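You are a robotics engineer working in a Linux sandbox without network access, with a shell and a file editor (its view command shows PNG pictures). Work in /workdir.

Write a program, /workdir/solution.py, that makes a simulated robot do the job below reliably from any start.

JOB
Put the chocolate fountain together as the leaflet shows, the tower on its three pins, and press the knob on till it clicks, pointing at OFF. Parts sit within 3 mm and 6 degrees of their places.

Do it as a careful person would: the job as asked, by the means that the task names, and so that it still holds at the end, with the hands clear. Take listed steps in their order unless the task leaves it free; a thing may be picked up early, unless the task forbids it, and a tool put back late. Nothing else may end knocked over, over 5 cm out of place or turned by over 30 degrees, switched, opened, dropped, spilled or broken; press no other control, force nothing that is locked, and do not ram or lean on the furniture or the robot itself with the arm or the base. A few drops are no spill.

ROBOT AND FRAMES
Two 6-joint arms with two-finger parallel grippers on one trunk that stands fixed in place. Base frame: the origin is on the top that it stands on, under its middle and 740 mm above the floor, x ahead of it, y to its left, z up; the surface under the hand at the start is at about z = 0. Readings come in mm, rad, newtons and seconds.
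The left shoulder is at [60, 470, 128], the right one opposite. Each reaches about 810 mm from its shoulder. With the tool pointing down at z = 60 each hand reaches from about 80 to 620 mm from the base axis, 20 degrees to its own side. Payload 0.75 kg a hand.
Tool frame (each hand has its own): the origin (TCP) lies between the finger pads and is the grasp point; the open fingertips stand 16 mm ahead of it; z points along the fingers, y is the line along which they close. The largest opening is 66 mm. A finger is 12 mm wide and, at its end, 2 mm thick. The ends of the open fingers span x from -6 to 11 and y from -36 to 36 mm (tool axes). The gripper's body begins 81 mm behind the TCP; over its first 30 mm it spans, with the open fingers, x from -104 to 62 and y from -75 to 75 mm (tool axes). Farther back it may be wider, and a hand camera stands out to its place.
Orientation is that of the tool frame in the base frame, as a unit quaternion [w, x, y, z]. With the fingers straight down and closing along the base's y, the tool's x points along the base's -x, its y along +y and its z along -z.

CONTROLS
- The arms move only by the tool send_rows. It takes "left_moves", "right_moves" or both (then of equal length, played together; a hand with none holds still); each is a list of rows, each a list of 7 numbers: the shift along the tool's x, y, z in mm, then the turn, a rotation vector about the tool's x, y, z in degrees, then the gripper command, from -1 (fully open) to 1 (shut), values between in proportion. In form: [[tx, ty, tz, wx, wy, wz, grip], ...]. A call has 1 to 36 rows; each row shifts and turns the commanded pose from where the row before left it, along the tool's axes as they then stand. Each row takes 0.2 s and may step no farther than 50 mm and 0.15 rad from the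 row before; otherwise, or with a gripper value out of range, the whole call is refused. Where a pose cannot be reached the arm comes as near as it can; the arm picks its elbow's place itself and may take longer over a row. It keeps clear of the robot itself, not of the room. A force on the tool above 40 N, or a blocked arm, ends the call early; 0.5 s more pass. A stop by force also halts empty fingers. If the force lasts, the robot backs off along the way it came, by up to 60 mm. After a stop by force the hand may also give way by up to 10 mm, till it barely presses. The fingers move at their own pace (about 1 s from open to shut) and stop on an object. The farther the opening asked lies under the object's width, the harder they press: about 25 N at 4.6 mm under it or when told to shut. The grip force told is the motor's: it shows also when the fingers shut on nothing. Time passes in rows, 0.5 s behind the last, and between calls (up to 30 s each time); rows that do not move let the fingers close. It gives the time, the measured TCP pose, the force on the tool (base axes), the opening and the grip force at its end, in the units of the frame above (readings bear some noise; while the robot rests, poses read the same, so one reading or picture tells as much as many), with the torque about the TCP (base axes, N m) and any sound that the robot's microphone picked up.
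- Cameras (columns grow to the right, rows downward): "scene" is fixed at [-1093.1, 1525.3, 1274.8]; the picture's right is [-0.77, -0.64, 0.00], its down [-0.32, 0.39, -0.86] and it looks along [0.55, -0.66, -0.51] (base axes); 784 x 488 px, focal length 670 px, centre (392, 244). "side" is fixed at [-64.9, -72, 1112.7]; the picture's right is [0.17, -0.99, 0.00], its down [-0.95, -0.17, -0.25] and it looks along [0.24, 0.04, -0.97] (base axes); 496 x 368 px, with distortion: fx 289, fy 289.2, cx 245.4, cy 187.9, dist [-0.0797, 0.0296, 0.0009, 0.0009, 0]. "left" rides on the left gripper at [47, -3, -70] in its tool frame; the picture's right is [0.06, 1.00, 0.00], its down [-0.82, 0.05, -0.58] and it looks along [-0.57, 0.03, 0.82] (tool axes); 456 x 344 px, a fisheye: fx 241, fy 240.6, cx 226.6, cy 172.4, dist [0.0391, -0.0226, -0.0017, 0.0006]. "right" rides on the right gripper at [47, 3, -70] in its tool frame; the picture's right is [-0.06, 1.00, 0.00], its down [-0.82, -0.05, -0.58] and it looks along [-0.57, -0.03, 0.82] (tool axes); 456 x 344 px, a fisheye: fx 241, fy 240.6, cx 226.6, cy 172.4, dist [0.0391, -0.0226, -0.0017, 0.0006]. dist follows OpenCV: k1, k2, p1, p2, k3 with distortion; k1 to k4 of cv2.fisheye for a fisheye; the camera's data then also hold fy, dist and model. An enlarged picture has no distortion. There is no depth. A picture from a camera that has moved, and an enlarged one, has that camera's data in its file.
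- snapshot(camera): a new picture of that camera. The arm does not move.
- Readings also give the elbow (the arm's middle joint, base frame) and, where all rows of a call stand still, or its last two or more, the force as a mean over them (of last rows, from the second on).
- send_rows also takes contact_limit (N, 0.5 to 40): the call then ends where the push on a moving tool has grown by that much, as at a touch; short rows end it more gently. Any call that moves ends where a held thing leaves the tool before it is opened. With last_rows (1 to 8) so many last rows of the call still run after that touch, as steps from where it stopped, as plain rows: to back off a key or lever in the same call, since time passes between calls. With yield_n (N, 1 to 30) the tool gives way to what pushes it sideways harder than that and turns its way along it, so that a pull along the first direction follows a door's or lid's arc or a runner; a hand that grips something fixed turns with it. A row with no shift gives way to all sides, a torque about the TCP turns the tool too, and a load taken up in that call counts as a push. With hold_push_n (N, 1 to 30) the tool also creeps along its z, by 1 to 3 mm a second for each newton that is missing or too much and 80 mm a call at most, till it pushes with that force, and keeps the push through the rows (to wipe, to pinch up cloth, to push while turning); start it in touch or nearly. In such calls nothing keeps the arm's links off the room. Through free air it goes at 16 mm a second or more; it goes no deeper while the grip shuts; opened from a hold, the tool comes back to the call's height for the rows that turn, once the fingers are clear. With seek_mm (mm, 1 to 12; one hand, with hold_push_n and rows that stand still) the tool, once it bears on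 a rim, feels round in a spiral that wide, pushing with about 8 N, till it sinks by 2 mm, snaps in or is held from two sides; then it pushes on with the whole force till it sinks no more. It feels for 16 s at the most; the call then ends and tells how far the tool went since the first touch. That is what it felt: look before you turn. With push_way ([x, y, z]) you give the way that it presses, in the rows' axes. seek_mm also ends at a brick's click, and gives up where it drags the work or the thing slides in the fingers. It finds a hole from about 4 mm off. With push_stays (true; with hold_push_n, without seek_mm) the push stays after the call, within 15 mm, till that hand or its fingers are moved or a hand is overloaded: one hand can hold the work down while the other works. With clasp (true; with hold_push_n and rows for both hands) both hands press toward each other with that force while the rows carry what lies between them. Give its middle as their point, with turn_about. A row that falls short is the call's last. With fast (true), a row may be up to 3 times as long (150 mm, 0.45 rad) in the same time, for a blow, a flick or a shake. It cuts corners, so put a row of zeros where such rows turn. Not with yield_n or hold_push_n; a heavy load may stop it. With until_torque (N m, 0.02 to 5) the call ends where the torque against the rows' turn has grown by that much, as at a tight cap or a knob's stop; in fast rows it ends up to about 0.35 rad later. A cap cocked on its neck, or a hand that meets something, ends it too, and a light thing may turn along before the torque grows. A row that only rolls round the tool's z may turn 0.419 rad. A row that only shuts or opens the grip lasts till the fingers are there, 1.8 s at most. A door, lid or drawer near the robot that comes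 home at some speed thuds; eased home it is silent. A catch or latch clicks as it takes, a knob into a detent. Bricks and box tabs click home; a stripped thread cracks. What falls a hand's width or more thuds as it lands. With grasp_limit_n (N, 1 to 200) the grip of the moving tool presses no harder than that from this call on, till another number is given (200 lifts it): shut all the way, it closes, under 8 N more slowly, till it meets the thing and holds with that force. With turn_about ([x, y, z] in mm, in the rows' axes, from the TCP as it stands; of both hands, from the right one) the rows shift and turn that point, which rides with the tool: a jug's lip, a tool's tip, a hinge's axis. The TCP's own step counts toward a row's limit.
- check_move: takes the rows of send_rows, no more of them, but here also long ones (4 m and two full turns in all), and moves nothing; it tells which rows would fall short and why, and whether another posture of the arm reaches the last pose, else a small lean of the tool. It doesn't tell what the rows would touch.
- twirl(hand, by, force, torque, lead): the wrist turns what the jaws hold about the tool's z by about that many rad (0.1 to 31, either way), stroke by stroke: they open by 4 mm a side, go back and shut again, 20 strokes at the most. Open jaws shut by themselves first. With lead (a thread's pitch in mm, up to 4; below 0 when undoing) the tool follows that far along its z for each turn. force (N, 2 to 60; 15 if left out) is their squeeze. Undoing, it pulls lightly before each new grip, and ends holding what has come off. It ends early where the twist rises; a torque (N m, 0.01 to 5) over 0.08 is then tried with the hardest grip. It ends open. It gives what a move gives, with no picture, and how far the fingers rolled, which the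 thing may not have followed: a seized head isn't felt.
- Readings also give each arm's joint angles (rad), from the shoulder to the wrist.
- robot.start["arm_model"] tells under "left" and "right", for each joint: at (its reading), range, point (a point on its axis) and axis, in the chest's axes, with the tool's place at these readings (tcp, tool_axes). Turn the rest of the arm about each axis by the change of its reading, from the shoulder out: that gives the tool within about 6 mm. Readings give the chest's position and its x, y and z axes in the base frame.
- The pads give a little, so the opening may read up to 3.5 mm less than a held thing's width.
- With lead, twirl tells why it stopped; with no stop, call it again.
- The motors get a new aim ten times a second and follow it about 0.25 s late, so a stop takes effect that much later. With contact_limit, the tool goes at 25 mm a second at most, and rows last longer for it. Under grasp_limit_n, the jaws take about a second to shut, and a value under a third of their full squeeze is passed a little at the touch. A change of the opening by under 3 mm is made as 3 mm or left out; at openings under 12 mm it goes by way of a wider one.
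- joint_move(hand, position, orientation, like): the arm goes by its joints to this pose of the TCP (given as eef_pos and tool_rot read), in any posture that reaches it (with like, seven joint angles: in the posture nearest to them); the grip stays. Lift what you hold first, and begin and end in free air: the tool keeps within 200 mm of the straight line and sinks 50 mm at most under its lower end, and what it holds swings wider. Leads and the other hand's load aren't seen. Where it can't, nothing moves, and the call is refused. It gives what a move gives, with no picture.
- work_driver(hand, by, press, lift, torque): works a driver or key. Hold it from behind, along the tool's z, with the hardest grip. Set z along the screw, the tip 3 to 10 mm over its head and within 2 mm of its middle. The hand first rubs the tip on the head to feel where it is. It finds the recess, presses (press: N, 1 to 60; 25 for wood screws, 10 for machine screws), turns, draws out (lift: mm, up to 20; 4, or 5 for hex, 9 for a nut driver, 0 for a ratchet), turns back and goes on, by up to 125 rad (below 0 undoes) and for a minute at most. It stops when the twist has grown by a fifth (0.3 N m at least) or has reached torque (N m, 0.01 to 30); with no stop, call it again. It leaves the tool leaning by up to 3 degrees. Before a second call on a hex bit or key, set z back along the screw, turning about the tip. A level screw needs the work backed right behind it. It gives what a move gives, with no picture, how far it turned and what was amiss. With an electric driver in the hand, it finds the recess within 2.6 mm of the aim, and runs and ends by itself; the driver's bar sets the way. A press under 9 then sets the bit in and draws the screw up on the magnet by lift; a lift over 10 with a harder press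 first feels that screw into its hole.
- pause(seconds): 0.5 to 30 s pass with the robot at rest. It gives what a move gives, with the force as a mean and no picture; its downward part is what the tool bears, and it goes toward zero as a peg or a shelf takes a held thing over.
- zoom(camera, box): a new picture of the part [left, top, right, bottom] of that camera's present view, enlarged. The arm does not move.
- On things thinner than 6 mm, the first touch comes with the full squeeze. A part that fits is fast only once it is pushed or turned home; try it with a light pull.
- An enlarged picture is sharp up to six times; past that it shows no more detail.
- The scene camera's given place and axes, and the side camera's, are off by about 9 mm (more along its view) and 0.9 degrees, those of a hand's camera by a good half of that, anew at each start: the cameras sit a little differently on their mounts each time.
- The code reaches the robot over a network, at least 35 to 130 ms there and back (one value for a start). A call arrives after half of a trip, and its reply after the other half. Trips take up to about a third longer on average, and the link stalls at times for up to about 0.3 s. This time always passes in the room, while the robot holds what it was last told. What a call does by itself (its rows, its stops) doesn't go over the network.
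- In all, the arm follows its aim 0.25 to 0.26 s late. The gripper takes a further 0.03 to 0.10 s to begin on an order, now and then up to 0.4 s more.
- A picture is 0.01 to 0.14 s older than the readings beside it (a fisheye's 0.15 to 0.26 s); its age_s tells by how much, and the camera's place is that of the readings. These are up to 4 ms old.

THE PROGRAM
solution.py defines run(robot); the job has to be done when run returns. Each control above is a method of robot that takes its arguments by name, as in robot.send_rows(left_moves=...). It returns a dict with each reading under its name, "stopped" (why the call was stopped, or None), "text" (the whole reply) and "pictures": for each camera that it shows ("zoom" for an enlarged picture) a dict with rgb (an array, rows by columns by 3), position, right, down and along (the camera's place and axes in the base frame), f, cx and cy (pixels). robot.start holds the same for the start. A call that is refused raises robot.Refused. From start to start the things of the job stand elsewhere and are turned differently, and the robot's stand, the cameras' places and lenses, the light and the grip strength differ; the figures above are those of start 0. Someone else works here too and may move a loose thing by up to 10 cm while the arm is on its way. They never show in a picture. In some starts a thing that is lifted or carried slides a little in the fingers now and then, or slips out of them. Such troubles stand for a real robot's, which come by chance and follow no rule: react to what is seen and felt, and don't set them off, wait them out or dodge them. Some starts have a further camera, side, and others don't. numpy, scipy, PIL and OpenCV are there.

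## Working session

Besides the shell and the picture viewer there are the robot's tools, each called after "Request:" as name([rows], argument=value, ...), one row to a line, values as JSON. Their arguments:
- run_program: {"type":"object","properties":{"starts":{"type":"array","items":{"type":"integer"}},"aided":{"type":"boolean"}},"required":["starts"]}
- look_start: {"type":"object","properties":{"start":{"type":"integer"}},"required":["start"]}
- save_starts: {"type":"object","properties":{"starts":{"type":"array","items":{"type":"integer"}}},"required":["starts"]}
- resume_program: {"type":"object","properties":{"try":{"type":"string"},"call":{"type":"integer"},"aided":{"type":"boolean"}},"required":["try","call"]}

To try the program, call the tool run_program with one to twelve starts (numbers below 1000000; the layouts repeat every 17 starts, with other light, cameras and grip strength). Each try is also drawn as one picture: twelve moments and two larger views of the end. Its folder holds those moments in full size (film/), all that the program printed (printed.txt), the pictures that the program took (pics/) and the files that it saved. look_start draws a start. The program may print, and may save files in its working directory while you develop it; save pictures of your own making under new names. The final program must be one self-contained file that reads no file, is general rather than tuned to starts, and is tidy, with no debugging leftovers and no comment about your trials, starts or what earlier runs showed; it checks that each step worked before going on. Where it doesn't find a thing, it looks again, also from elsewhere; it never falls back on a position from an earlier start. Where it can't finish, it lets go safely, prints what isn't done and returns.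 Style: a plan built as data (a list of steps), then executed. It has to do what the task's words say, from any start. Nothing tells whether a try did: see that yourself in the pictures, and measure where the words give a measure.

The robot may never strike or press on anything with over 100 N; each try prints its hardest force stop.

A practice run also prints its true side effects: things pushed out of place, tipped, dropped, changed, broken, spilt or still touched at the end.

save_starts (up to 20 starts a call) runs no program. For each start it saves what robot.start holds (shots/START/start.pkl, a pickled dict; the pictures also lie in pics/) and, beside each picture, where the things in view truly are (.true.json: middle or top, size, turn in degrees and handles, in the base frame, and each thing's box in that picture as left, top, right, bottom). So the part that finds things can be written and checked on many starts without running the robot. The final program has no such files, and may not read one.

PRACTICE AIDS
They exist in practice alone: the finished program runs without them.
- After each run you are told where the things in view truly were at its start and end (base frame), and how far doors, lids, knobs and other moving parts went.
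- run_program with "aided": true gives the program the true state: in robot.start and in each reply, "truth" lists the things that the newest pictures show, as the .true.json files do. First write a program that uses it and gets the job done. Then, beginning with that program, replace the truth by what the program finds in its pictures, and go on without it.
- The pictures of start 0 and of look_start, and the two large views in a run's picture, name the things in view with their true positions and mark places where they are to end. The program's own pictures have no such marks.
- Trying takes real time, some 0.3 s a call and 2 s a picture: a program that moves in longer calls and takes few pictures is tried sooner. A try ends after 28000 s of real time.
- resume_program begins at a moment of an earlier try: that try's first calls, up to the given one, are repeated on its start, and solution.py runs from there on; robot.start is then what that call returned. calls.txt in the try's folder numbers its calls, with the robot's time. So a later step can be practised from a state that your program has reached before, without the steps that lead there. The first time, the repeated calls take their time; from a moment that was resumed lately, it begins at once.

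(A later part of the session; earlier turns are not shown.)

View /workdir/v/o0.png

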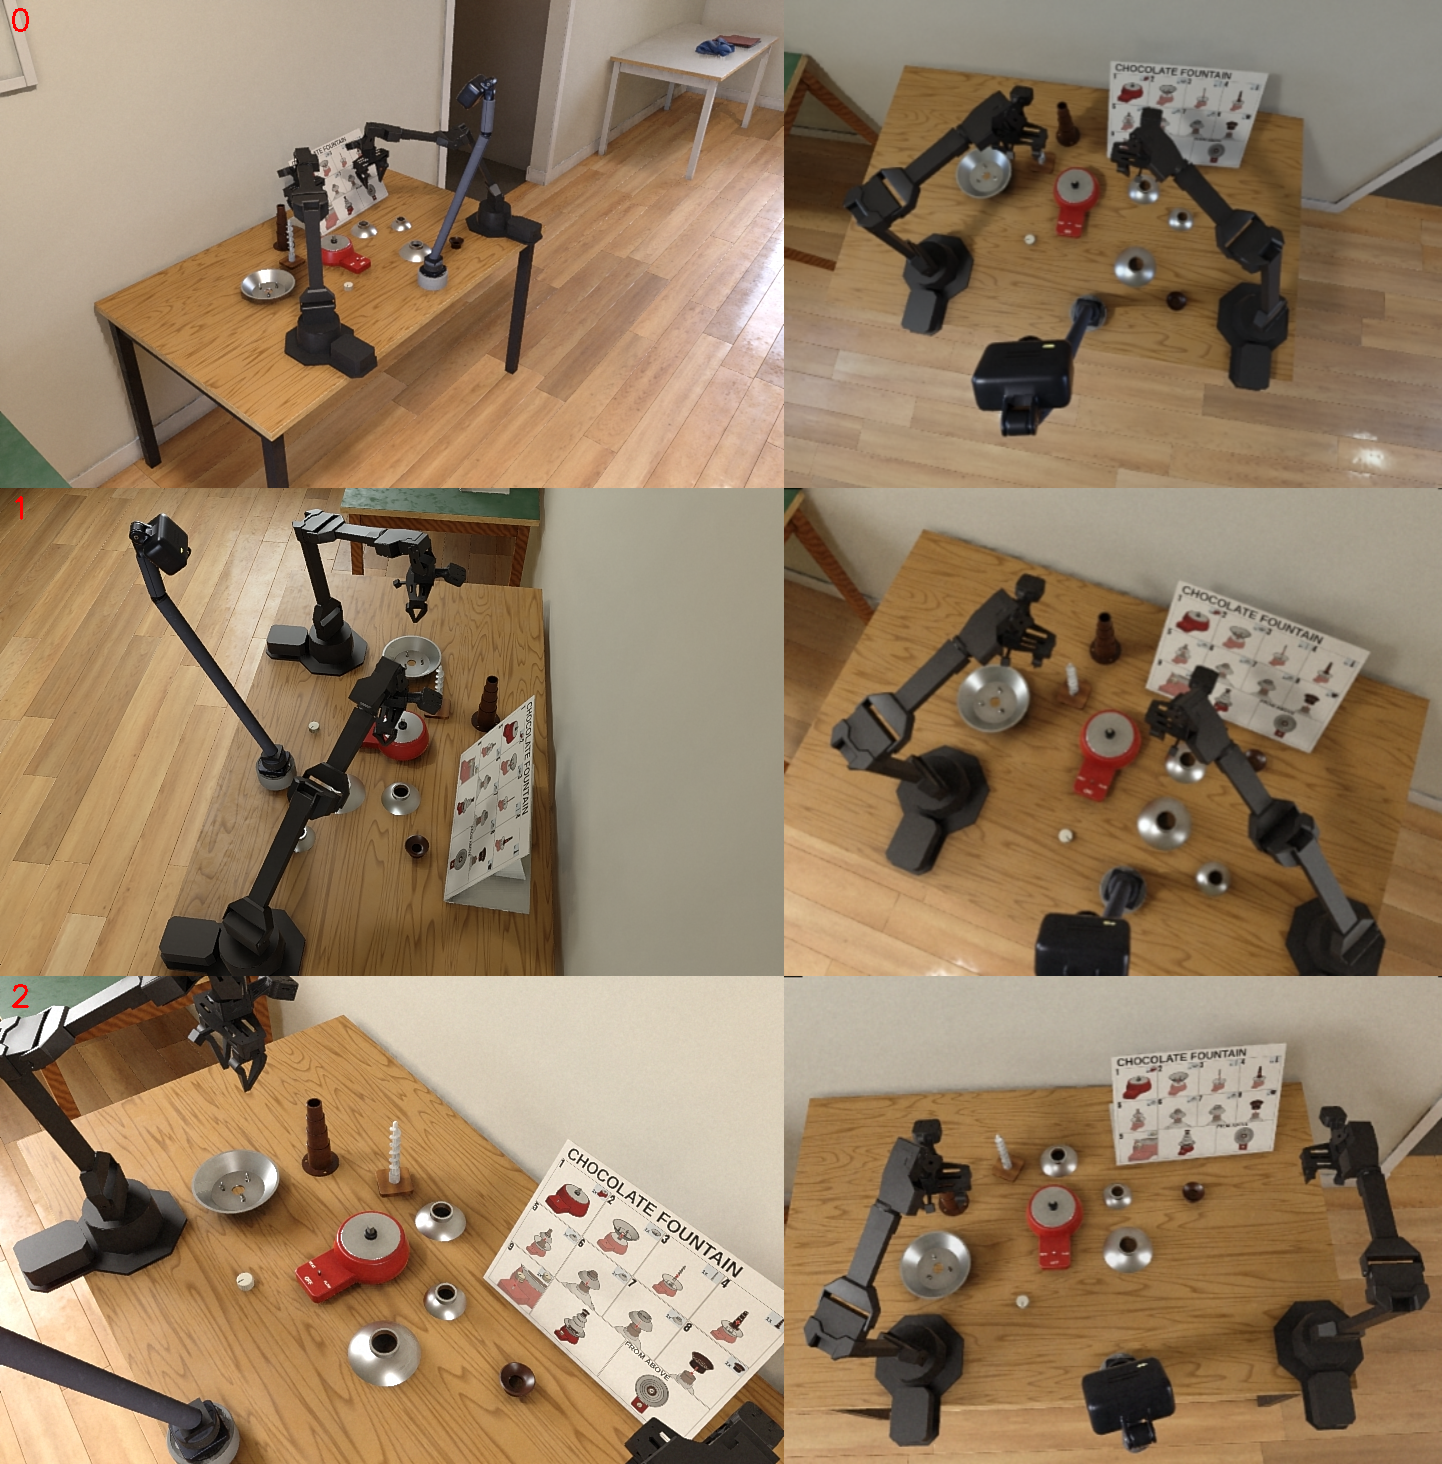

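View /workdir/v/o1.png

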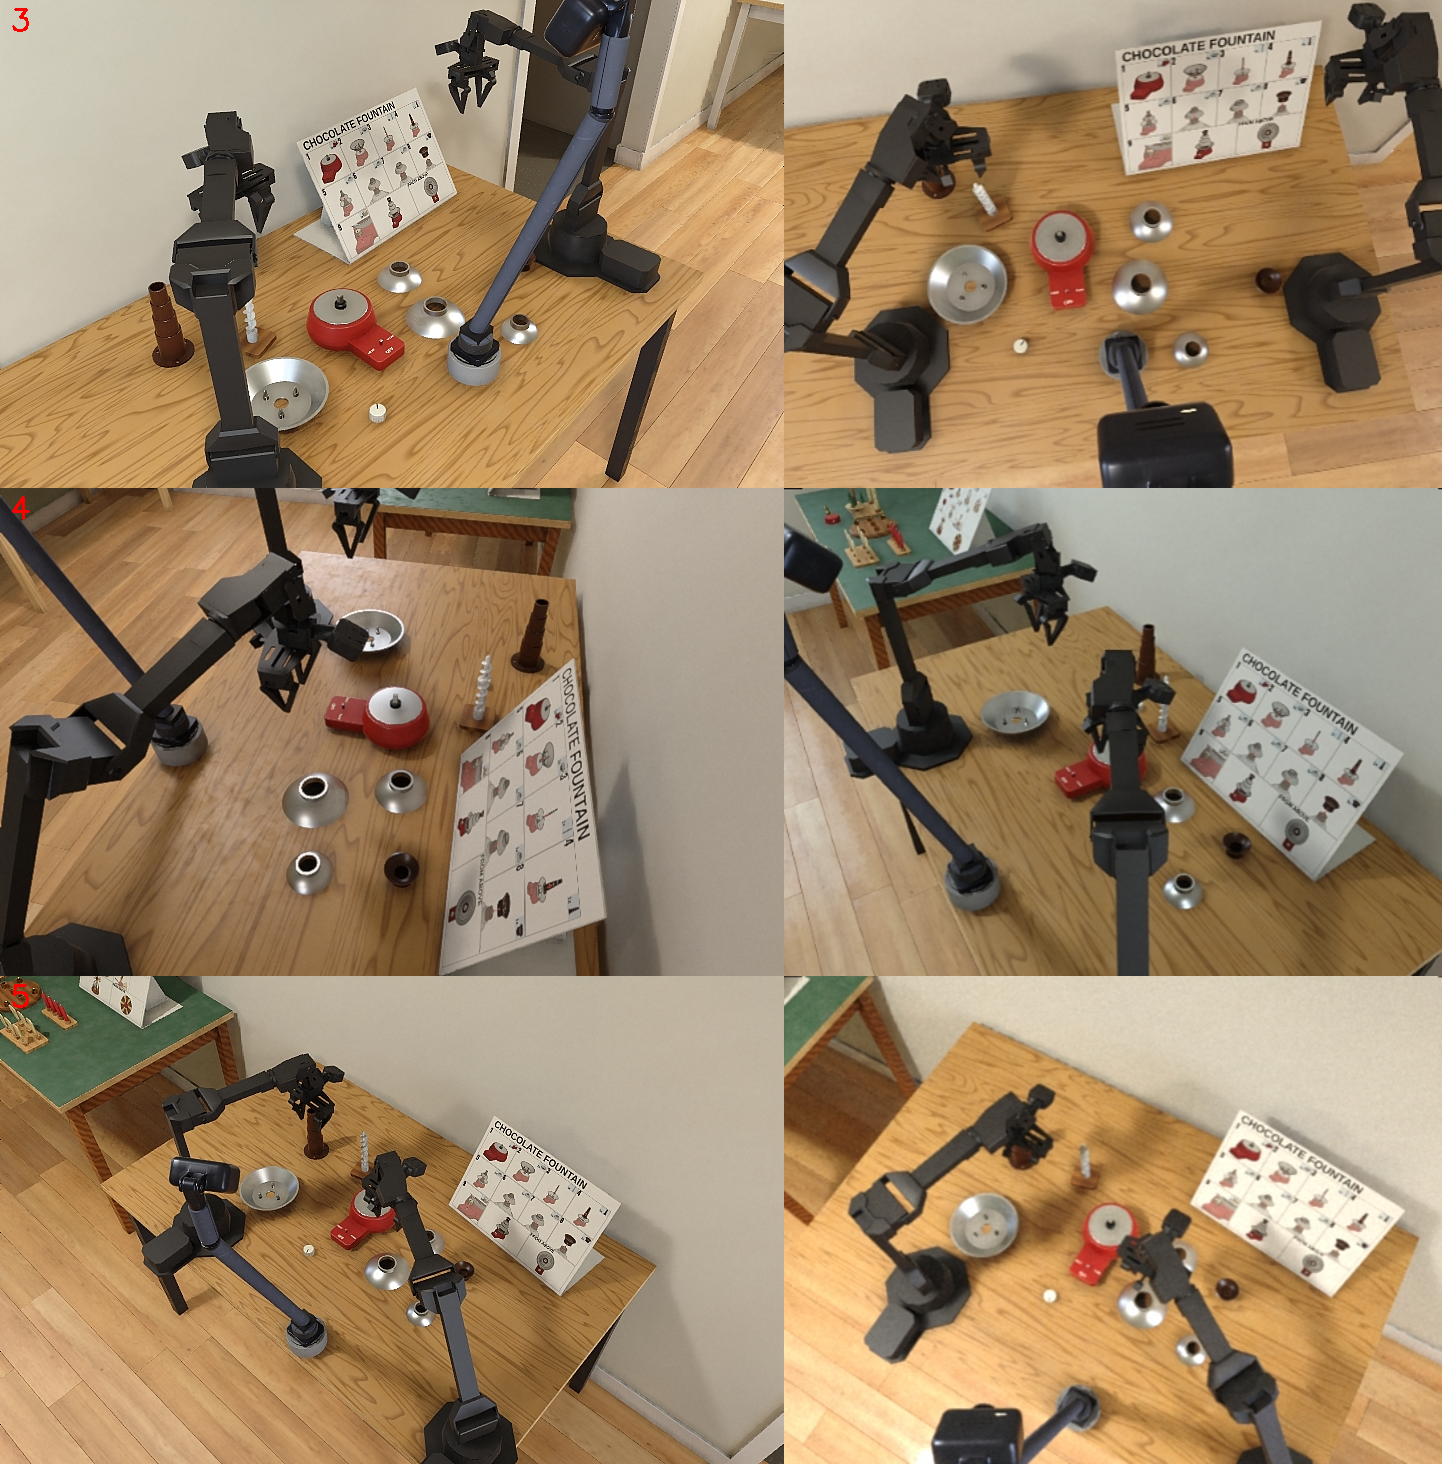

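```bash
cd /workdir; cat > solution.py <<'EOF'
import numpy as np, cv2, pickle
def run(robot):
    T={t['name']:t for t in robot.start['truth']} if isinstance(robot.start['truth'],list) else robot.start['truth']
    print(robot.start['truth'])
    p=robot.start['pictures']['scene']
    def proj(X):
        d=np.array(X)-p['position']
        return p['cx']+p['f']*d@p['right']/(d@p['along']), p['cy']+p['f']*d@p['down']/(d@p['along']), d@p['along']
    for n,t in T.items():
        u,v,z=proj(t['centre'])
        r=max(t['size'])*0.62*p['f']/z
        r=max(r,25)
        box=[int(max(0,u-r*1.3)),int(max(0,v-r)),int(min(784,u+r*1.3)),int(min(488,v+r))]
        z=robot.zoom(camera='scene',box=box)
        q=z['pictures']['zoom']
        print(n,box,q['rgb'].shape,{k:v for k,v in q.items() if k!='rgb'},z['time_s'] if 'time_s' in z else z.keys())
EOF
```

```text
(no output)
```

Request:
run_program(starts=[2], aided=true)

```text
start 2: the program ran to its end; ended at 1 s after 11 calls; force stops 0; side effects: none; picture: runs/002_start2/film.png
truly, at the start (base frame, mm): fountain basin middle [280.0, 441.0, 17.0], turned 172.0 degrees; fountain auger middle [553.0, 274.0, 92.0], turned -115.0 degrees; fountain tower middle [459.0, 413.0, 83.0], turned 47.0 degrees; large fountain tier middle [313.0, -31.0, 19.0], turned -77.0 degrees; middle fountain tier middle [569.0, 140.0, 17.0], turned 106.0 degrees; small fountain tier middle [460.0, -11.0, 15.0], turned 57.0 degrees; fountain crown middle [452.0, -204.0, 14.0], turned 49.0 degrees; fountain knob middle [186.0, 228.0, 9.0], turned -91.0 degrees; leaflet middle [658.0, -216.0, 133.0], turned -86.0 degrees; fountain base middle [373.0, 150.0, 45.0], turned -90.0 degrees; auger stand middle [553.0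, 274.0, 13.0], turned -115.0 degrees
truly, at the end (base frame, mm): fountain basin middle [280.0, 441.0, 17.0], turned 172.0 degrees; fountain auger middle [553.0, 274.0, 92.0], turned -115.0 degrees; fountain tower middle [459.0, 413.0, 83.0], turned 47.0 degrees; large fountain tier middle [313.0, -31.0, 19.0], turned -77.0 degrees; middle fountain tier middle [569.0, 140.0, 17.0], turned 106.0 degrees; small fountain tier middle [460.0, -11.0, 15.0], turned 57.0 degrees; fountain crown middle [452.0, -204.0, 14.0], turned 49.0 degrees; fountain knob middle [186.0, 228.0, 9.0], turned -91.0 degrees; leaflet middle [658.0, -216.0, 133.0], turned -86.0 degrees; fountain base middle [373.0, 150.0, 45.0], turned -90.0 degrees; auger stand middle [553.0, 274.0, 13.0], turned -115.0 degrees
 0.362 ,  0.5164, -0.7761]), 'f': 4950.0, 'cx': -31.2, 'cy': 297.4, 'age_s': 0.092} dict_keys(['stopped', 'text', '7.62 times; it has an f, cx and cy of its own', 'truth', 'pictures'])
small fountain tier [417, 291, 488, 346] (488, 784, 3) {'position': array([  16.7, -456.9,  988.4]), 'right': array([ 0.8189, -0.574 ,  0.    ]), 'down': array([-0.4455, -0.6355, -0.6307]), 'along': array([ 0.362 ,  0.5164, -0.7761]), 'f': 5760.0, 'cx': -144.8, 'cy': -417.0, 'age_s': 0.106} dict_keys(['stopped', 'text', '8.87 times; it has an f, cx and cy of its own', 'truth', 'pictures'])
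fountain crown [490, 380, 555, 430] (488, 784, 3) {'position': array([  16.7, -456.9,  988.4]), 'right': array([ 0.8189, -0.574 ,  0.    ]), 'down': array([-0.4455, -0.6355, -0.6307]), 'along': array([ 0.362 ,  0.5164, -0.7761]), 'f': 6335.9, 'cx': -881.7, 'cy': -1327.4, 'age_s': 0.099} dict_keys(['stopped', 'text', '9.76 times; it has an f, cx and cy of its own', 'truth', 'pictures'])
fountain knob [218, 278, 283, 328] (488, 784, 3) {'position': array([  16.7, -456.9,  988.4]), 'right': array([ 0.8189, -0.574 ,  0.    ]), 'down': array([-0.4455, -0.6355, -0.6307]), 'along': array([ 0.362 ,  0.5164, -0.7761]), 'f': 6335.9, 'cx': 1773.0, 'cy': -331.8, 'age_s': 0.112} dict_keys(['stopped', 'text', '9.76 times; it has an f, cx and cy of its own', 'truth', 'pictures'])
leaflet [422, 142, 784, 473] (488, 784, 3) {'position': array([  16.7, -456.9,  988.4]), 'right': array([ 0.8189, -0.574 ,  0.    ]), 'down': array([-0.4455, -0.6355, -0.6307]), 'along': array([ 0.362 ,  0.5164, -0.7761]), 'f': 957.1, 'cx': 206.1, 'cy': 150.4, 'age_s': 0.105} dict_keys(['stopped', 'text', '1.47 times; it has an f, cx and cy of its own', 'truth', 'pictures'])
fountain base [263, 197, 457, 346] (488, 784, 3) {'position': array([  16.7, -456.9,  988.4]), 'right': array([ 0.8189, -0.574 ,  0.    ]), 'down': array([-0.4455, -0.6355, -0.6307]), 'along': array([ 0.362 ,  0.5164, -0.7761]), 'f': 2126.2, 'cx': 496.8, 'cy': 153.9, 'age_s': 0.109} dict_keys(['stopped', 'text', '3.28 times; it has an f, cx and cy of its own', 'truth', 'pictures'])
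auger stand [369, 175, 434, 225] (488, 784, 3) {'position': array([  16.7, -456.9,  988.4]), 'right': array([ 0.8189, -0.574 ,  0.    ]), 'down': array([-0.4455, -0.6355, -0.6307]), 'along': array([ 0.362 ,  0.5164, -0.7761]), 'f': 6335.9, 'cx': 299.3, 'cy': 673.4, 'age_s': 0.112} dict_keys(['stopped', 'text', '9.76 times; it has an f, cx and cy of its own', 'truth', 'pictures'])
```

```bash
cd /workdir; ls -R runs/002_start2 | head -70; head -c 1500 runs/002_start2/printed.txt; cat runs/002_start2/calls.txt
```

```text
runs/002_start2:
calls.txt
film
film.png
pics
printed.txt
solution.py

runs/002_start2/film:
00_0s.png
01_0s.png
02_0s.png
03_0s.png
04_0s.png
05_0s.png
06_1s.png
07_1s.png
08_1s.png
09_1s.png
10_1s.png
11_1s.png

runs/002_start2/pics:
000_left.json
000_left.png
000_right.json
000_right.png
000_scene.json
000_scene.png
000_side.json
000_side.png
001_zoom.json
001_zoom.png
002_zoom.json
002_zoom.png
003_zoom.json
003_zoom.png
004_zoom.json
004_zoom.png
005_zoom.json
005_zoom.png
006_zoom.json
006_zoom.png
007_zoom.json
007_zoom.png
008_zoom.json
008_zoom.png
009_zoom.json
009_zoom.png
010_zoom.json
010_zoom.png
011_zoom.json
011_zoom.png
[{'name': 'fountain basin', 'centre': [280.0, 441.0, 17.0], 'size': [172.0, 172.0, 34.0], 'yaw': 172.0, 'tilt': 0, 'foot_top_z': [0.0, 34.0]}, {'name': 'fountain auger', 'centre': [553.0, 274.0, 92.0], 'size': [22.0, 22.0, 160.0], 'yaw': -115.0, 'tilt': 0, 'foot_top_z': [12.0, 172.0]}, {'name': 'fountain tower', 'centre': [459.0, 413.0, 83.0], 'size': [80.0, 80.0, 166.0], 'yaw': 47.0, 'tilt': 0, 'foot_top_z': [0.0, 166.0]}, {'name': 'large fountain tier', 'centre': [313.0, -31.0, 19.0], 'size': [124.0, 124.0, 38.0], 'yaw': -77.0, 'tilt': 0, 'foot_top_z': [0.0, 38.0]}, {'name': 'middle fountain tier', 'centre': [569.0, 140.0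, 17.0], 'size': [100.0, 100.0, 34.0], 'yaw': 106.0, 'tilt': 0, 'foot_top_z': [0.0, 34.0]}, {'name': 'small fountain tier', 'centre': [460.0, -11.0, 15.0], 'size': [78.0, 78.0, 30.0], 'yaw': 57.0, 'tilt': 0, 'foot_top_z': [0.0, 30.0]}, {'name': 'fountain crown', 'centre': [452.0, -204.0, 14.0], 'size': [58.0, 58.0, 28.0], 'yaw': 49.0, 'tilt': 0, 'foot_top_z': [0.0, 28.0]}, {'name': 'fountain knob', 'centre': [186.0, 228.0, 9.0], 'size': [29.0, 29.0, 17.0], 'yaw': -91.0, 'tilt': 0, 'foot_top_z': [0.0, 17.0]}, {'name': 'leaflet', 'centre': [658.0, -216.0, 133.0], 'size': [420.0, 193.0, 265.0], 'yaw': -86.0, 'tilt': 0, 'foot_top_z': [0.0, 265.0]}, {'name': 'fountain base', 'centre': [373.0, 150.0, 45.0], 'size': [144.0, 218.0, 90.0], 'yaw': -90.0, 'tilt': 0, 'foot_top_z': [0.0, 90.0]}, {'name': 'auger stand', 'centre': [553.0, 274.0, 13.0], 'size': [70.0, 70.01 0.1 s zoom
2 0.1 s zoom
3 0.2 s zoom
4 0.3 s zoom
5 0.3 s zoom
6 0.4 s zoom
7 0.5 s zoom
8 0.6 s zoom
9 0.6 s zoom
10 0.7 s zoom
11 0.8 s zoom
```

View /workdir/runs/002_start2/film.png

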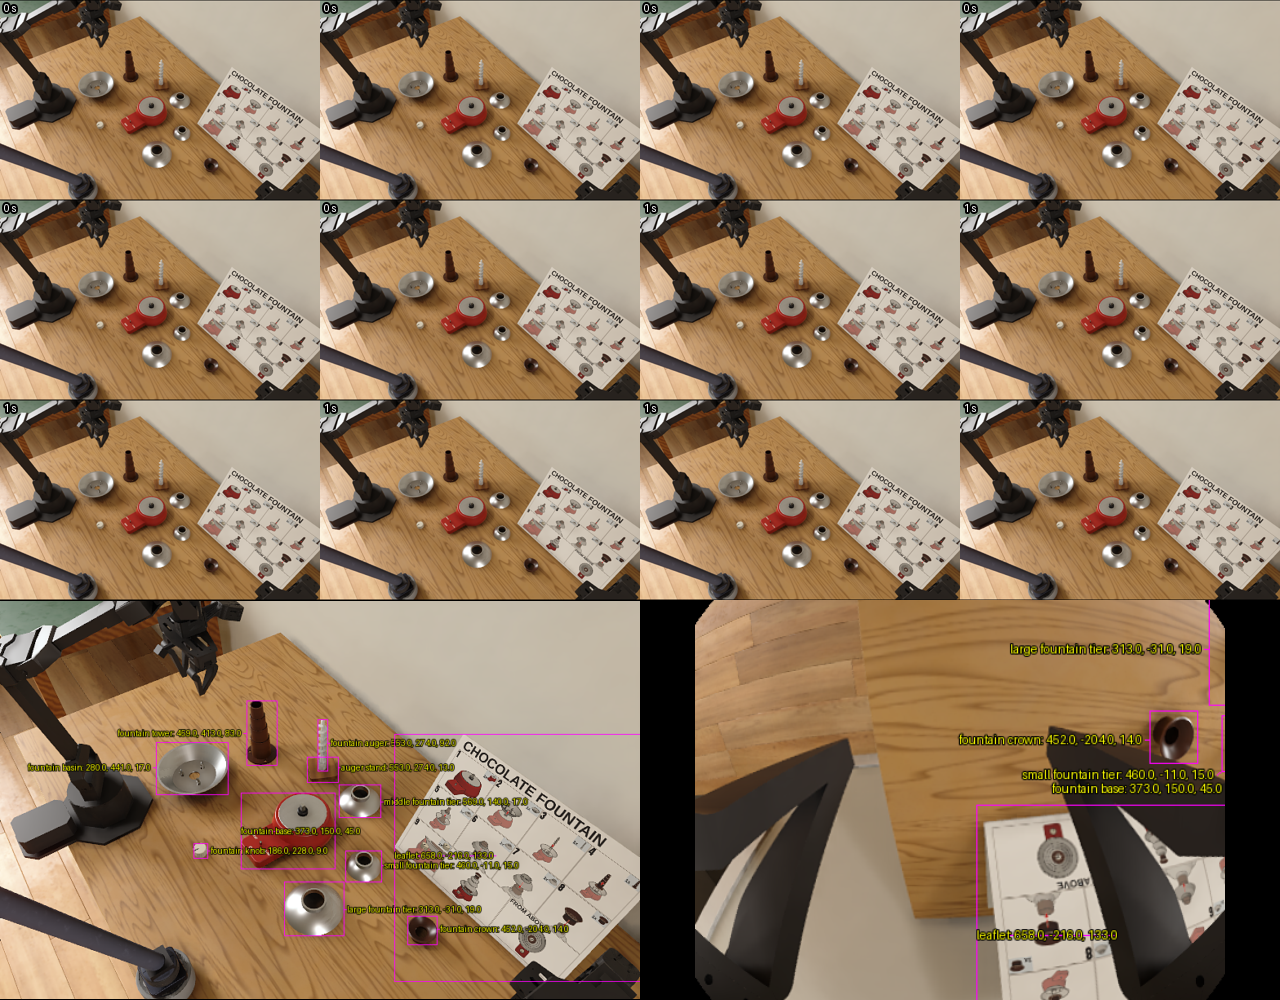

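```bash
cd /workdir; python3 -c "
import cv2,numpy as np
I=[cv2.imread(f'runs/002_start2/pics/{i:03d}_zoom.png') for i in range(1,12)]
cv2.imwrite('v/a.png',np.vstack([np.hstack([I[0],I[1]]),np.hstack([I[2],I[3]])]))
cv2.imwrite('v/b.png',np.vstack([np.hstack([I[6],I[7]]),np.hstack([I[9],I[10]])]))
"
```

```text
(no output)
```

View /workdir/v/a.png

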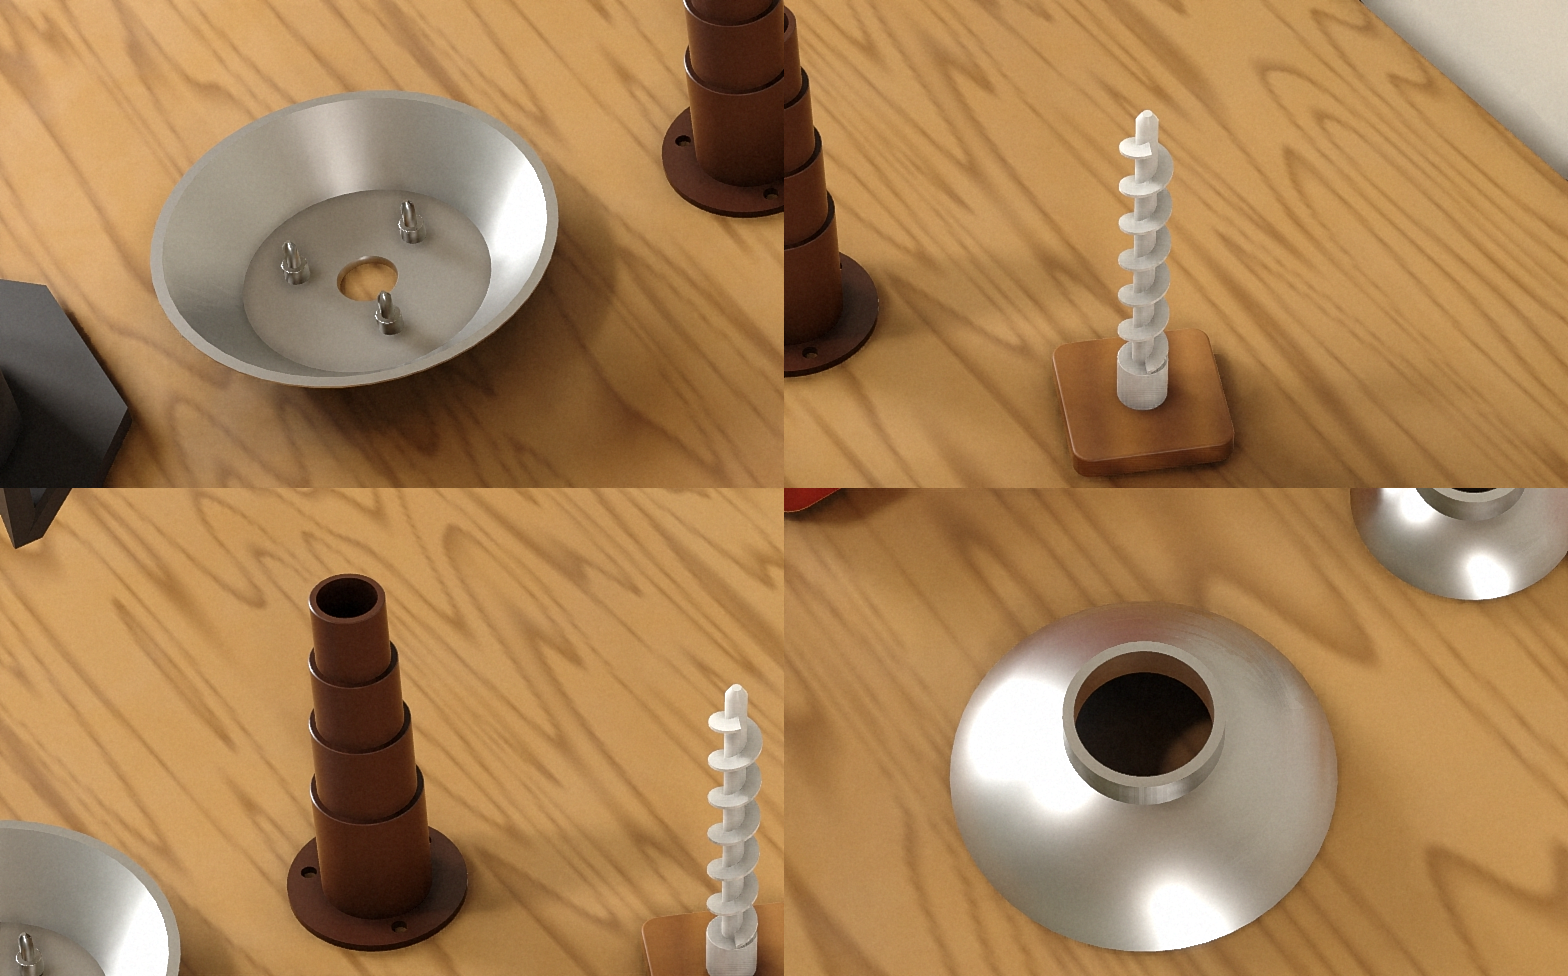

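View /workdir/v/b.png

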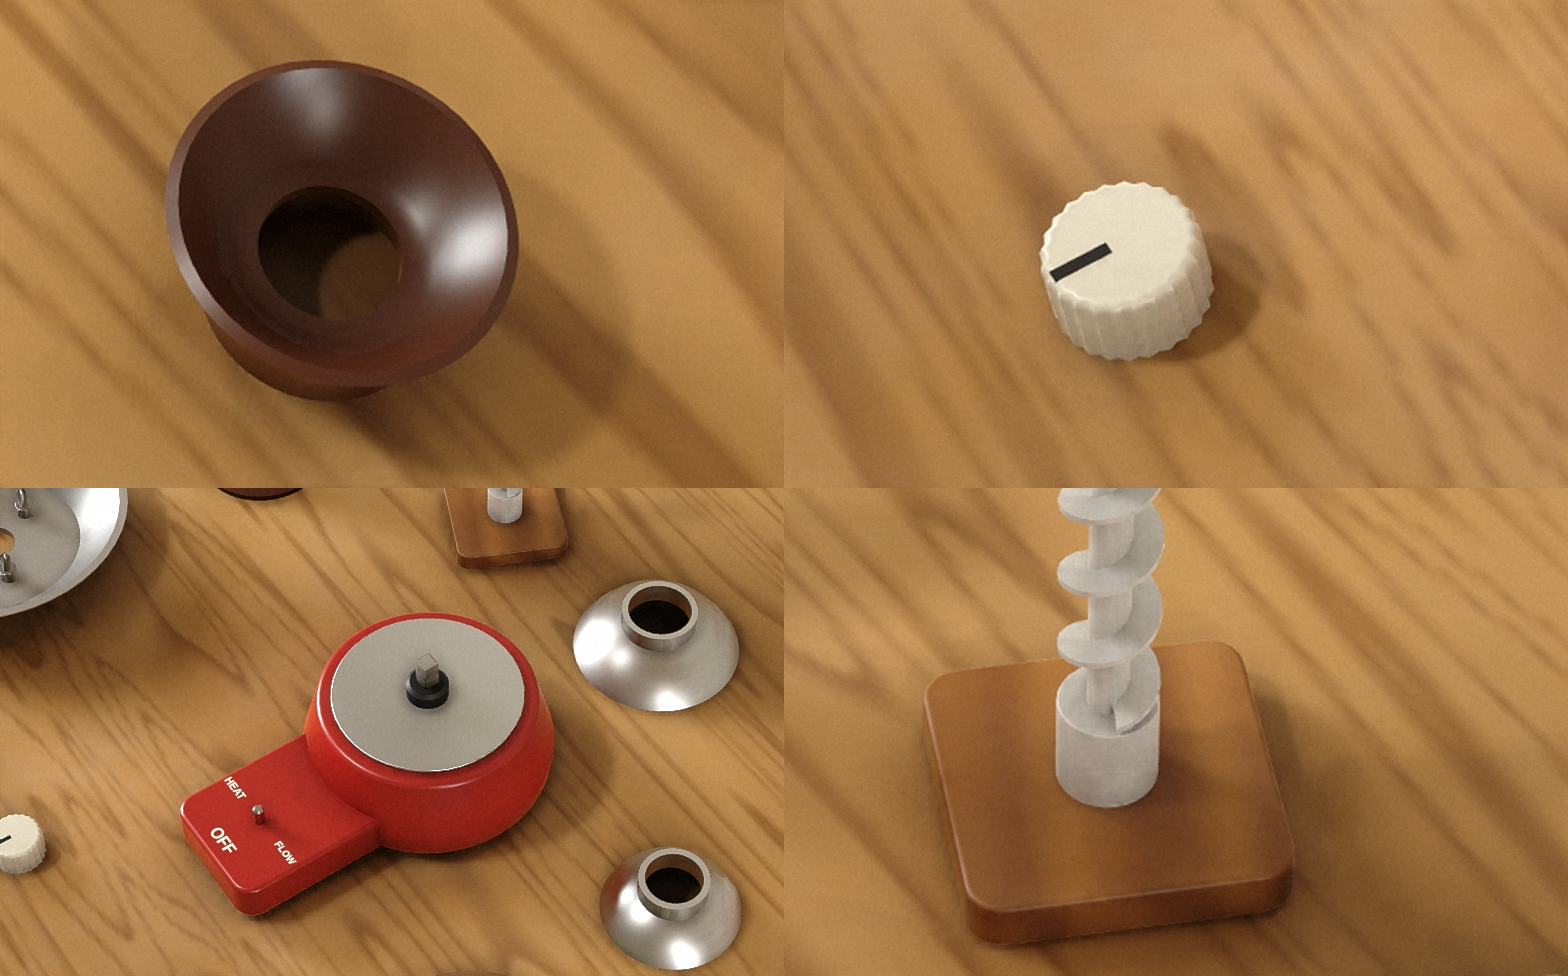

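```bash
cd /workdir; cat > solution.py <<'EOF'
import numpy as np, cv2, pickle
def run(robot):
    # leaflet corners in the side picture of this start
    s=368/488
    c=np.array([[1115-784,52],[1322-784,22],[1298-784,147],[1126-784,175]])*s
    H=cv2.getPerspectiveTransform(np.float32([[0,0],[1,0],[1,1],[0,1]]),np.float32(c))
    for r in range(2):
        for k in range(2):
            q=np.float32([[[k/2,r/2],[k/2+.5,r/2],[k/2+.5,r/2+.5],[k/2,r/2+.5]]])
            p=cv2.perspectiveTransform(q,H)[0]
            box=[int(p[:,0].min()),int(p[:,1].min()),int(p[:,0].max())+1,int(p[:,1].max())+1]
            z=robot.zoom(camera='side',box=box)
            print(z['text'])
    for box in [[295,85,365,180],[355,85,445,170],[320,170,400,262],[380,140,460,230]]:
        z=robot.zoom(camera='scene',box=box)
    z=robot.zoom(camera='left',box=[128,100,328,250]); print(z['text'], {k:v for k,v in z['pictures']['zoom'].items() if k!='rgb'})
    z=robot.zoom(camera='left',box=[0,0,150,110]); print(z['text'], {k:v for k,v in z['pictures']['zoom'].items() if k!='rgb'})
    z=robot.snapshot(camera='left'); print(z['text'], {k:v for k,v in z['pictures']['left'].items() if k!='rgb'})
    z=robot.send_rows(left_moves=[[0,0,-10,0,0,0,-1]]); print(z['text'], z.keys(), z['pictures'].keys())
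    z=robot.check_move(left_moves=[[0,0,-600,0,0,0,-1]]); print(z['text'], z.keys())
    z=robot.pause(seconds=0.5); print(z['text'], z.keys())
EOF
```

```text
(no output)
```

Request:
run_program(starts=[3])

```text
start 3: the program ran to its end; ended at 4 s after 14 calls; force stops 0; side effects: none; picture: runs/003_start3/film.png
truly, at the start (base frame, mm): fountain basin middle [191.0, 312.0, 17.0], turned 172.0 degrees; fountain auger middle [356.0, 250.0, 92.0], turned -70.0 degrees; fountain tower middle [448.0, 374.0, 83.0], turned 73.0 degrees; large fountain tier middle [144.0, -57.0, 19.0], turned 173.0 degrees; middle fountain tier middle [289.0, -104.0, 17.0], turned -77.0 degrees; small fountain tier middle [-6.0, -144.0, 15.0], turned 162.0 degrees; fountain crown middle [116.0, -331.0, 14.0], turned 98.0 degrees; fountain knob middle [47.0, 212.0, 9.0], turned 50.0 degrees; auger stand middle [356.0, 250.0, 13.0], turned -70.0 degrees; leaflet middle [514.0, -267.0, 133.0], turned -87.0 degrees; fountain base middle [223.0, 100.0, 45.0], turned -90.0 degrees
truly, at the end (base frame, mm): fountain basin middle [191.0, 312.0, 17.0], turned 172.0 degrees; fountain auger middle [356.0, 250.0, 92.0], turned -70.0 degrees; fountain tower middle [448.0, 374.0, 83.0], turned 73.0 degrees; large fountain tier middle [144.0, -57.0, 19.0], turned 173.0 degrees; middle fountain tier middle [289.0, -104.0, 17.0], turned -77.0 degrees; small fountain tier middle [-6.0, -144.0, 15.0], turned 162.0 degrees; fountain crown middle [116.0, -331.0, 14.0], turned 98.0 degrees; fountain knob middle [47.0, 212.0, 9.0], turned 50.0 degrees; auger stand middle [356.0, 250.0, 13.0], turned -70.0 degrees; leaflet middle [514.0, -267.0, 133.0], turned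 -87.0 degrees; fountain base middle [223.0, 100.0, 45.0], turned -90.0 degrees
r_force: 0.0
left_joint angles: [0.67, -0.016, 0.0, 1.384, 0.0, 1.78, 0.668]
left_elbow: [102.8, 435.9, 428.9]
right_eef_pos: [396.9, -470.7, 275.1]
right_tool_rot: [-0.004, -0.001, 1.0, 0.001]
right_ft_force: [-4.1, 0.5, -2.5]
right_wrist_torque: [0.06, -0.22, 0.02]
right_finger_gap: 65.9
right_gripper_force: 0.1
right_joint angles: [-0.003, -0.058, 0.0, 1.482, 0.002, 1.728, -0.005]
right_elbow: [102.2, -470.0, 430.9]
left joints allow a turn about the tool's z of: [3.665, -2.269]
chest position: [-0.2, 0.1, 128.0]
chest axes: [[1.0, 0.0, 0.0], [0.0, 1.0, 0.0], [0.0, 0.0, 1.0]] dict_keys(['stopped', 'text', 'time_s', 'left_eef_pos', 'left_tool_rot', 'left_ft_force', 'left_wrist_torque', 'left_finger_gap', 'left_gripper_force', 'left_joint angles', 'left_elbow', 'right_eef_pos', 'right_tool_rot', 'right_ft_force', 'right_wrist_torque', 'right_finger_gap', 'right_gripper_force', 'right_joint angles', 'right_elbow', "left joints allow a turn about the tool's z of", 'chest position', 'chest axes', 'pictures']) dict_keys([])
left hand would fall short: row 1 (row 1: joint 5 at its end (1 is at the shoulder); short by 500.0 mm and 0.0 rad; no clear posture reaches the last pose from here) dict_keys(['stopped', 'text', 'left hand would fall short', 'pictures'])
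time_s: 3.6
left_eef_pos: [332.5, 254.1, 290.2]
left_tool_rot: [-0.002, 0.001, 1.0, 0.002]
left_ft_force: [-5.2, 4.8, -6.4]
left_mean force: [-5.13, 4.74, -6.48]
left_wrist_torque: [-0.15, -0.29, -0.05]
left_finger_gap: 65.9
left_gripper_force: 0.0
left_joint angles: [0.67, -0.016, 0.0, 1.382, 0.0, 1.782, 0.668]
left_elbow: [102.8, 435.9, 428.9]
right_eef_pos: [396.9, -470.7, 275.2]
right_tool_rot: [-0.004, -0.001, 1.0, 0.001]
right_ft_force: [-3.7, 0.1, -3.1]
right_mean force: [-3.64, -0.36, -3.19]
right_wrist_torque: [0.01, -0.21, 0.0]
right_finger_gap: 65.9
right_gripper_force: 0.1
right_joint angles: [-0.003, -0.058, 0.0, 1.482, 0.002, 1.728, -0.005]
right_elbow: [102.2, -470.0, 430.9]
chest position: [-0.2, 0.1, 128.0]
chest axes: [[1.0, 0.0, 0.0], [0.0, 1.0, 0.0], [0.0, 0.0, 1.0]] dict_keys(['stopped', 'text', 'time_s', 'left_eef_pos', 'left_tool_rot', 'left_ft_force', 'left_mean force', 'left_wrist_torque', 'left_finger_gap', 'left_gripper_force', 'left_joint angles', 'left_elbow', 'right_eef_pos', 'right_tool_rot', 'right_ft_force', 'right_mean force', 'right_wrist_torque', 'right_finger_gap', 'right_gripper_force', 'right_joint angles', 'right_elbow', 'chest position', 'chest axes', 'pictures'])
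```

```bash
cd /workdir; head -c 3000 runs/003_start3/printed.txt; ls runs/003_start3/pics; python3 -c "
import cv2,numpy as np
I=[cv2.imread(f'runs/003_start3/pics/{i:03d}_zoom.png') for i in range(1,11)]
print([i.shape for i in I])
cv2.imwrite('v/a.png',cv2.resize(np.vstack([np.hstack([I[0],I[1]]),np.hstack([I[2],I[3]])]),None,fx=1.5,fy=1.5,interpolation=cv2.INTER_CUBIC))
cv2.imwrite('v/b.png',np.vstack([np.hstack([I[4],I[5]]),np.hstack([I[6],I[7]])]))
cv2.imwrite('v/c.png',np.hstack([I[8],I[9]]))
"
```

```text
5.66 times; it has an f, cx and cy of its own
5.53 times; it has an f, cx and cy of its own
6.72 times; it has an f, cx and cy of its own
6.59 times; it has an f, cx and cy of its own
2.09 times; it has an f, cx and cy of its own {'position': array([286. , 250.5, 350. ]), 'right': array([-0.0585,  0.9982,  0.0061]), 'down': array([0.82  , 0.0446, 0.5706]), 'along': array([ 0.5694,  0.0385, -0.8212]), 'f': 503.2, 'cx': 224.2, 'cy': 221.5, 'age_s': 0.168}
1.01 times; it has an f, cx and cy of its own {'position': array([286. , 250.5, 350. ]), 'right': array([-0.0585,  0.9982,  0.0061]), 'down': array([0.82  , 0.0446, 0.5706]), 'along': array([ 0.5694,  0.0385, -0.8212]), 'f': 243.7, 'cx': 522.4, 'cy': 522.4, 'age_s': 0.175}
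taken {'position': array([286. , 250.5, 350. ]), 'right': array([-0.0586,  0.9982,  0.0061]), 'down': array([0.82  , 0.0446, 0.5706]), 'along': array([ 0.5694,  0.0385, -0.8212]), 'f': 241.0, 'cx': 226.6, 'cy': 172.4, 'fy': 240.6, 'dist': array([ 0.0391, -0.0226, -0.0017,  0.0006]), 'model': 'fisheye', 'age_s': 0.181}
time_s: 2.3
left_eef_pos: [332.5, 254.1, 289.7]
left_tool_rot: [-0.002, 0.0, 1.0, 0.003]
left_ft_force: [-5.1, 4.2, -5.6]
left_wrist_torque: [-0.09, -0.29, 0.03]
left_finger_gap: 65.9
left_gripper_force: 0.0
left_joint angles: [0.67, -0.016, 0.0, 1.384, 0.0, 1.78, 0.668]
left_elbow: [102.8, 435.9, 428.9]
right_eef_pos: [396.9, -470.7, 275.1]
right_tool_rot: [-0.004, -0.001, 1.0, 0.001]
right_ft_force: [-4.1, 0.5, -2.5]
right_wrist_torque: [0.06, -0.22, 0.02]
right_finger_gap: 65.9
right_gripper_force: 0.1
right_joint angles: [-0.003, -0.058, 0.0, 1.482, 0.002, 1.728, -0.005]
right_elbow: [102.2, -470.0, 430.9]
left joints allow a turn about the tool's z of: [3.665, -2.269]
chest position: [-0.2, 0.1, 128.0]
chest axes: [[1.0, 0.0, 0.0], [0.0, 1.0, 0.0], [0.0, 0.0, 1.0]] dict_keys(['stopped', 'text', 'time_s', 'left_eef_pos', 'left_tool_rot', 'left_ft_force', 'left_wrist_torque', 'left_finger_gap', 'left_gripper_force', 'left_joint angles', 'left_elbow', 'right_eef_pos', 'right_tool_rot', 'right_ft_force', 'right_wrist_torque', 'right_finger_gap', 'right_gripper_force', 'right_joint angles', 'right_elbow', "left joints allow a turn about the tool's z of", 'chest position', 'chest axes', 'pictures']) dict_keys([])
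left hand would fall short: row 1 (row 1: joint 5 at its end (1 is at the shoulder); short by 500.0 mm and 0.0 rad; no clear posture reaches the last pose from here) dict_keys(['stopped', 'text', 'left hand would fall short', 'pictures'])
time_s: 3.6
left_eef_pos: [332.5, 254.1, 290.2]
left_tool_rot: [-0.002, 0.001, 1.0, 0.002]
left_ft_force: [-5.2, 4.8, -6.4]
left_mean force: [-5.13, 4.74, -6.48]
left_wrist_torque: [-0.15, -0.29, -0.05]
left_finger_gap: 65.9
left_gripper_force: 0.0
left_joint angles: [0.67, -0.016, 0.0, 1.382, 0.0, 1.782, 0.668]
left_elbow: [102.8, 435.9, 428.9]
right_eef_pos: [396.9, -470.7, 275.2]
right_tool_rot: [-0.004, -0.001, 1.0, 0.001]
right_ft_force: [-3.7, 0.1, -3.1]
right_mean f000_left.json
000_left.png
000_right.json
000_right.png
000_scene.json
000_scene.png
000_side.json
000_side.png
001_zoom.json
001_zoom.png
002_zoom.json
002_zoom.png
003_zoom.json
003_zoom.png
004_zoom.json
004_zoom.png
005_zoom.json
005_zoom.png
006_zoom.json
006_zoom.png
007_zoom.json
007_zoom.png
008_zoom.json
008_zoom.png
009_zoom.json
009_zoom.png
010_zoom.json
010_zoom.png
011_left.json
011_left.png
[(369, 496, 3), (369, 496, 3), (369, 496, 3), (369, 496, 3), (488, 784, 3), (488, 784, 3), (488, 784, 3), (488, 784, 3), (456, 456, 3), (456, 456, 3)]
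```

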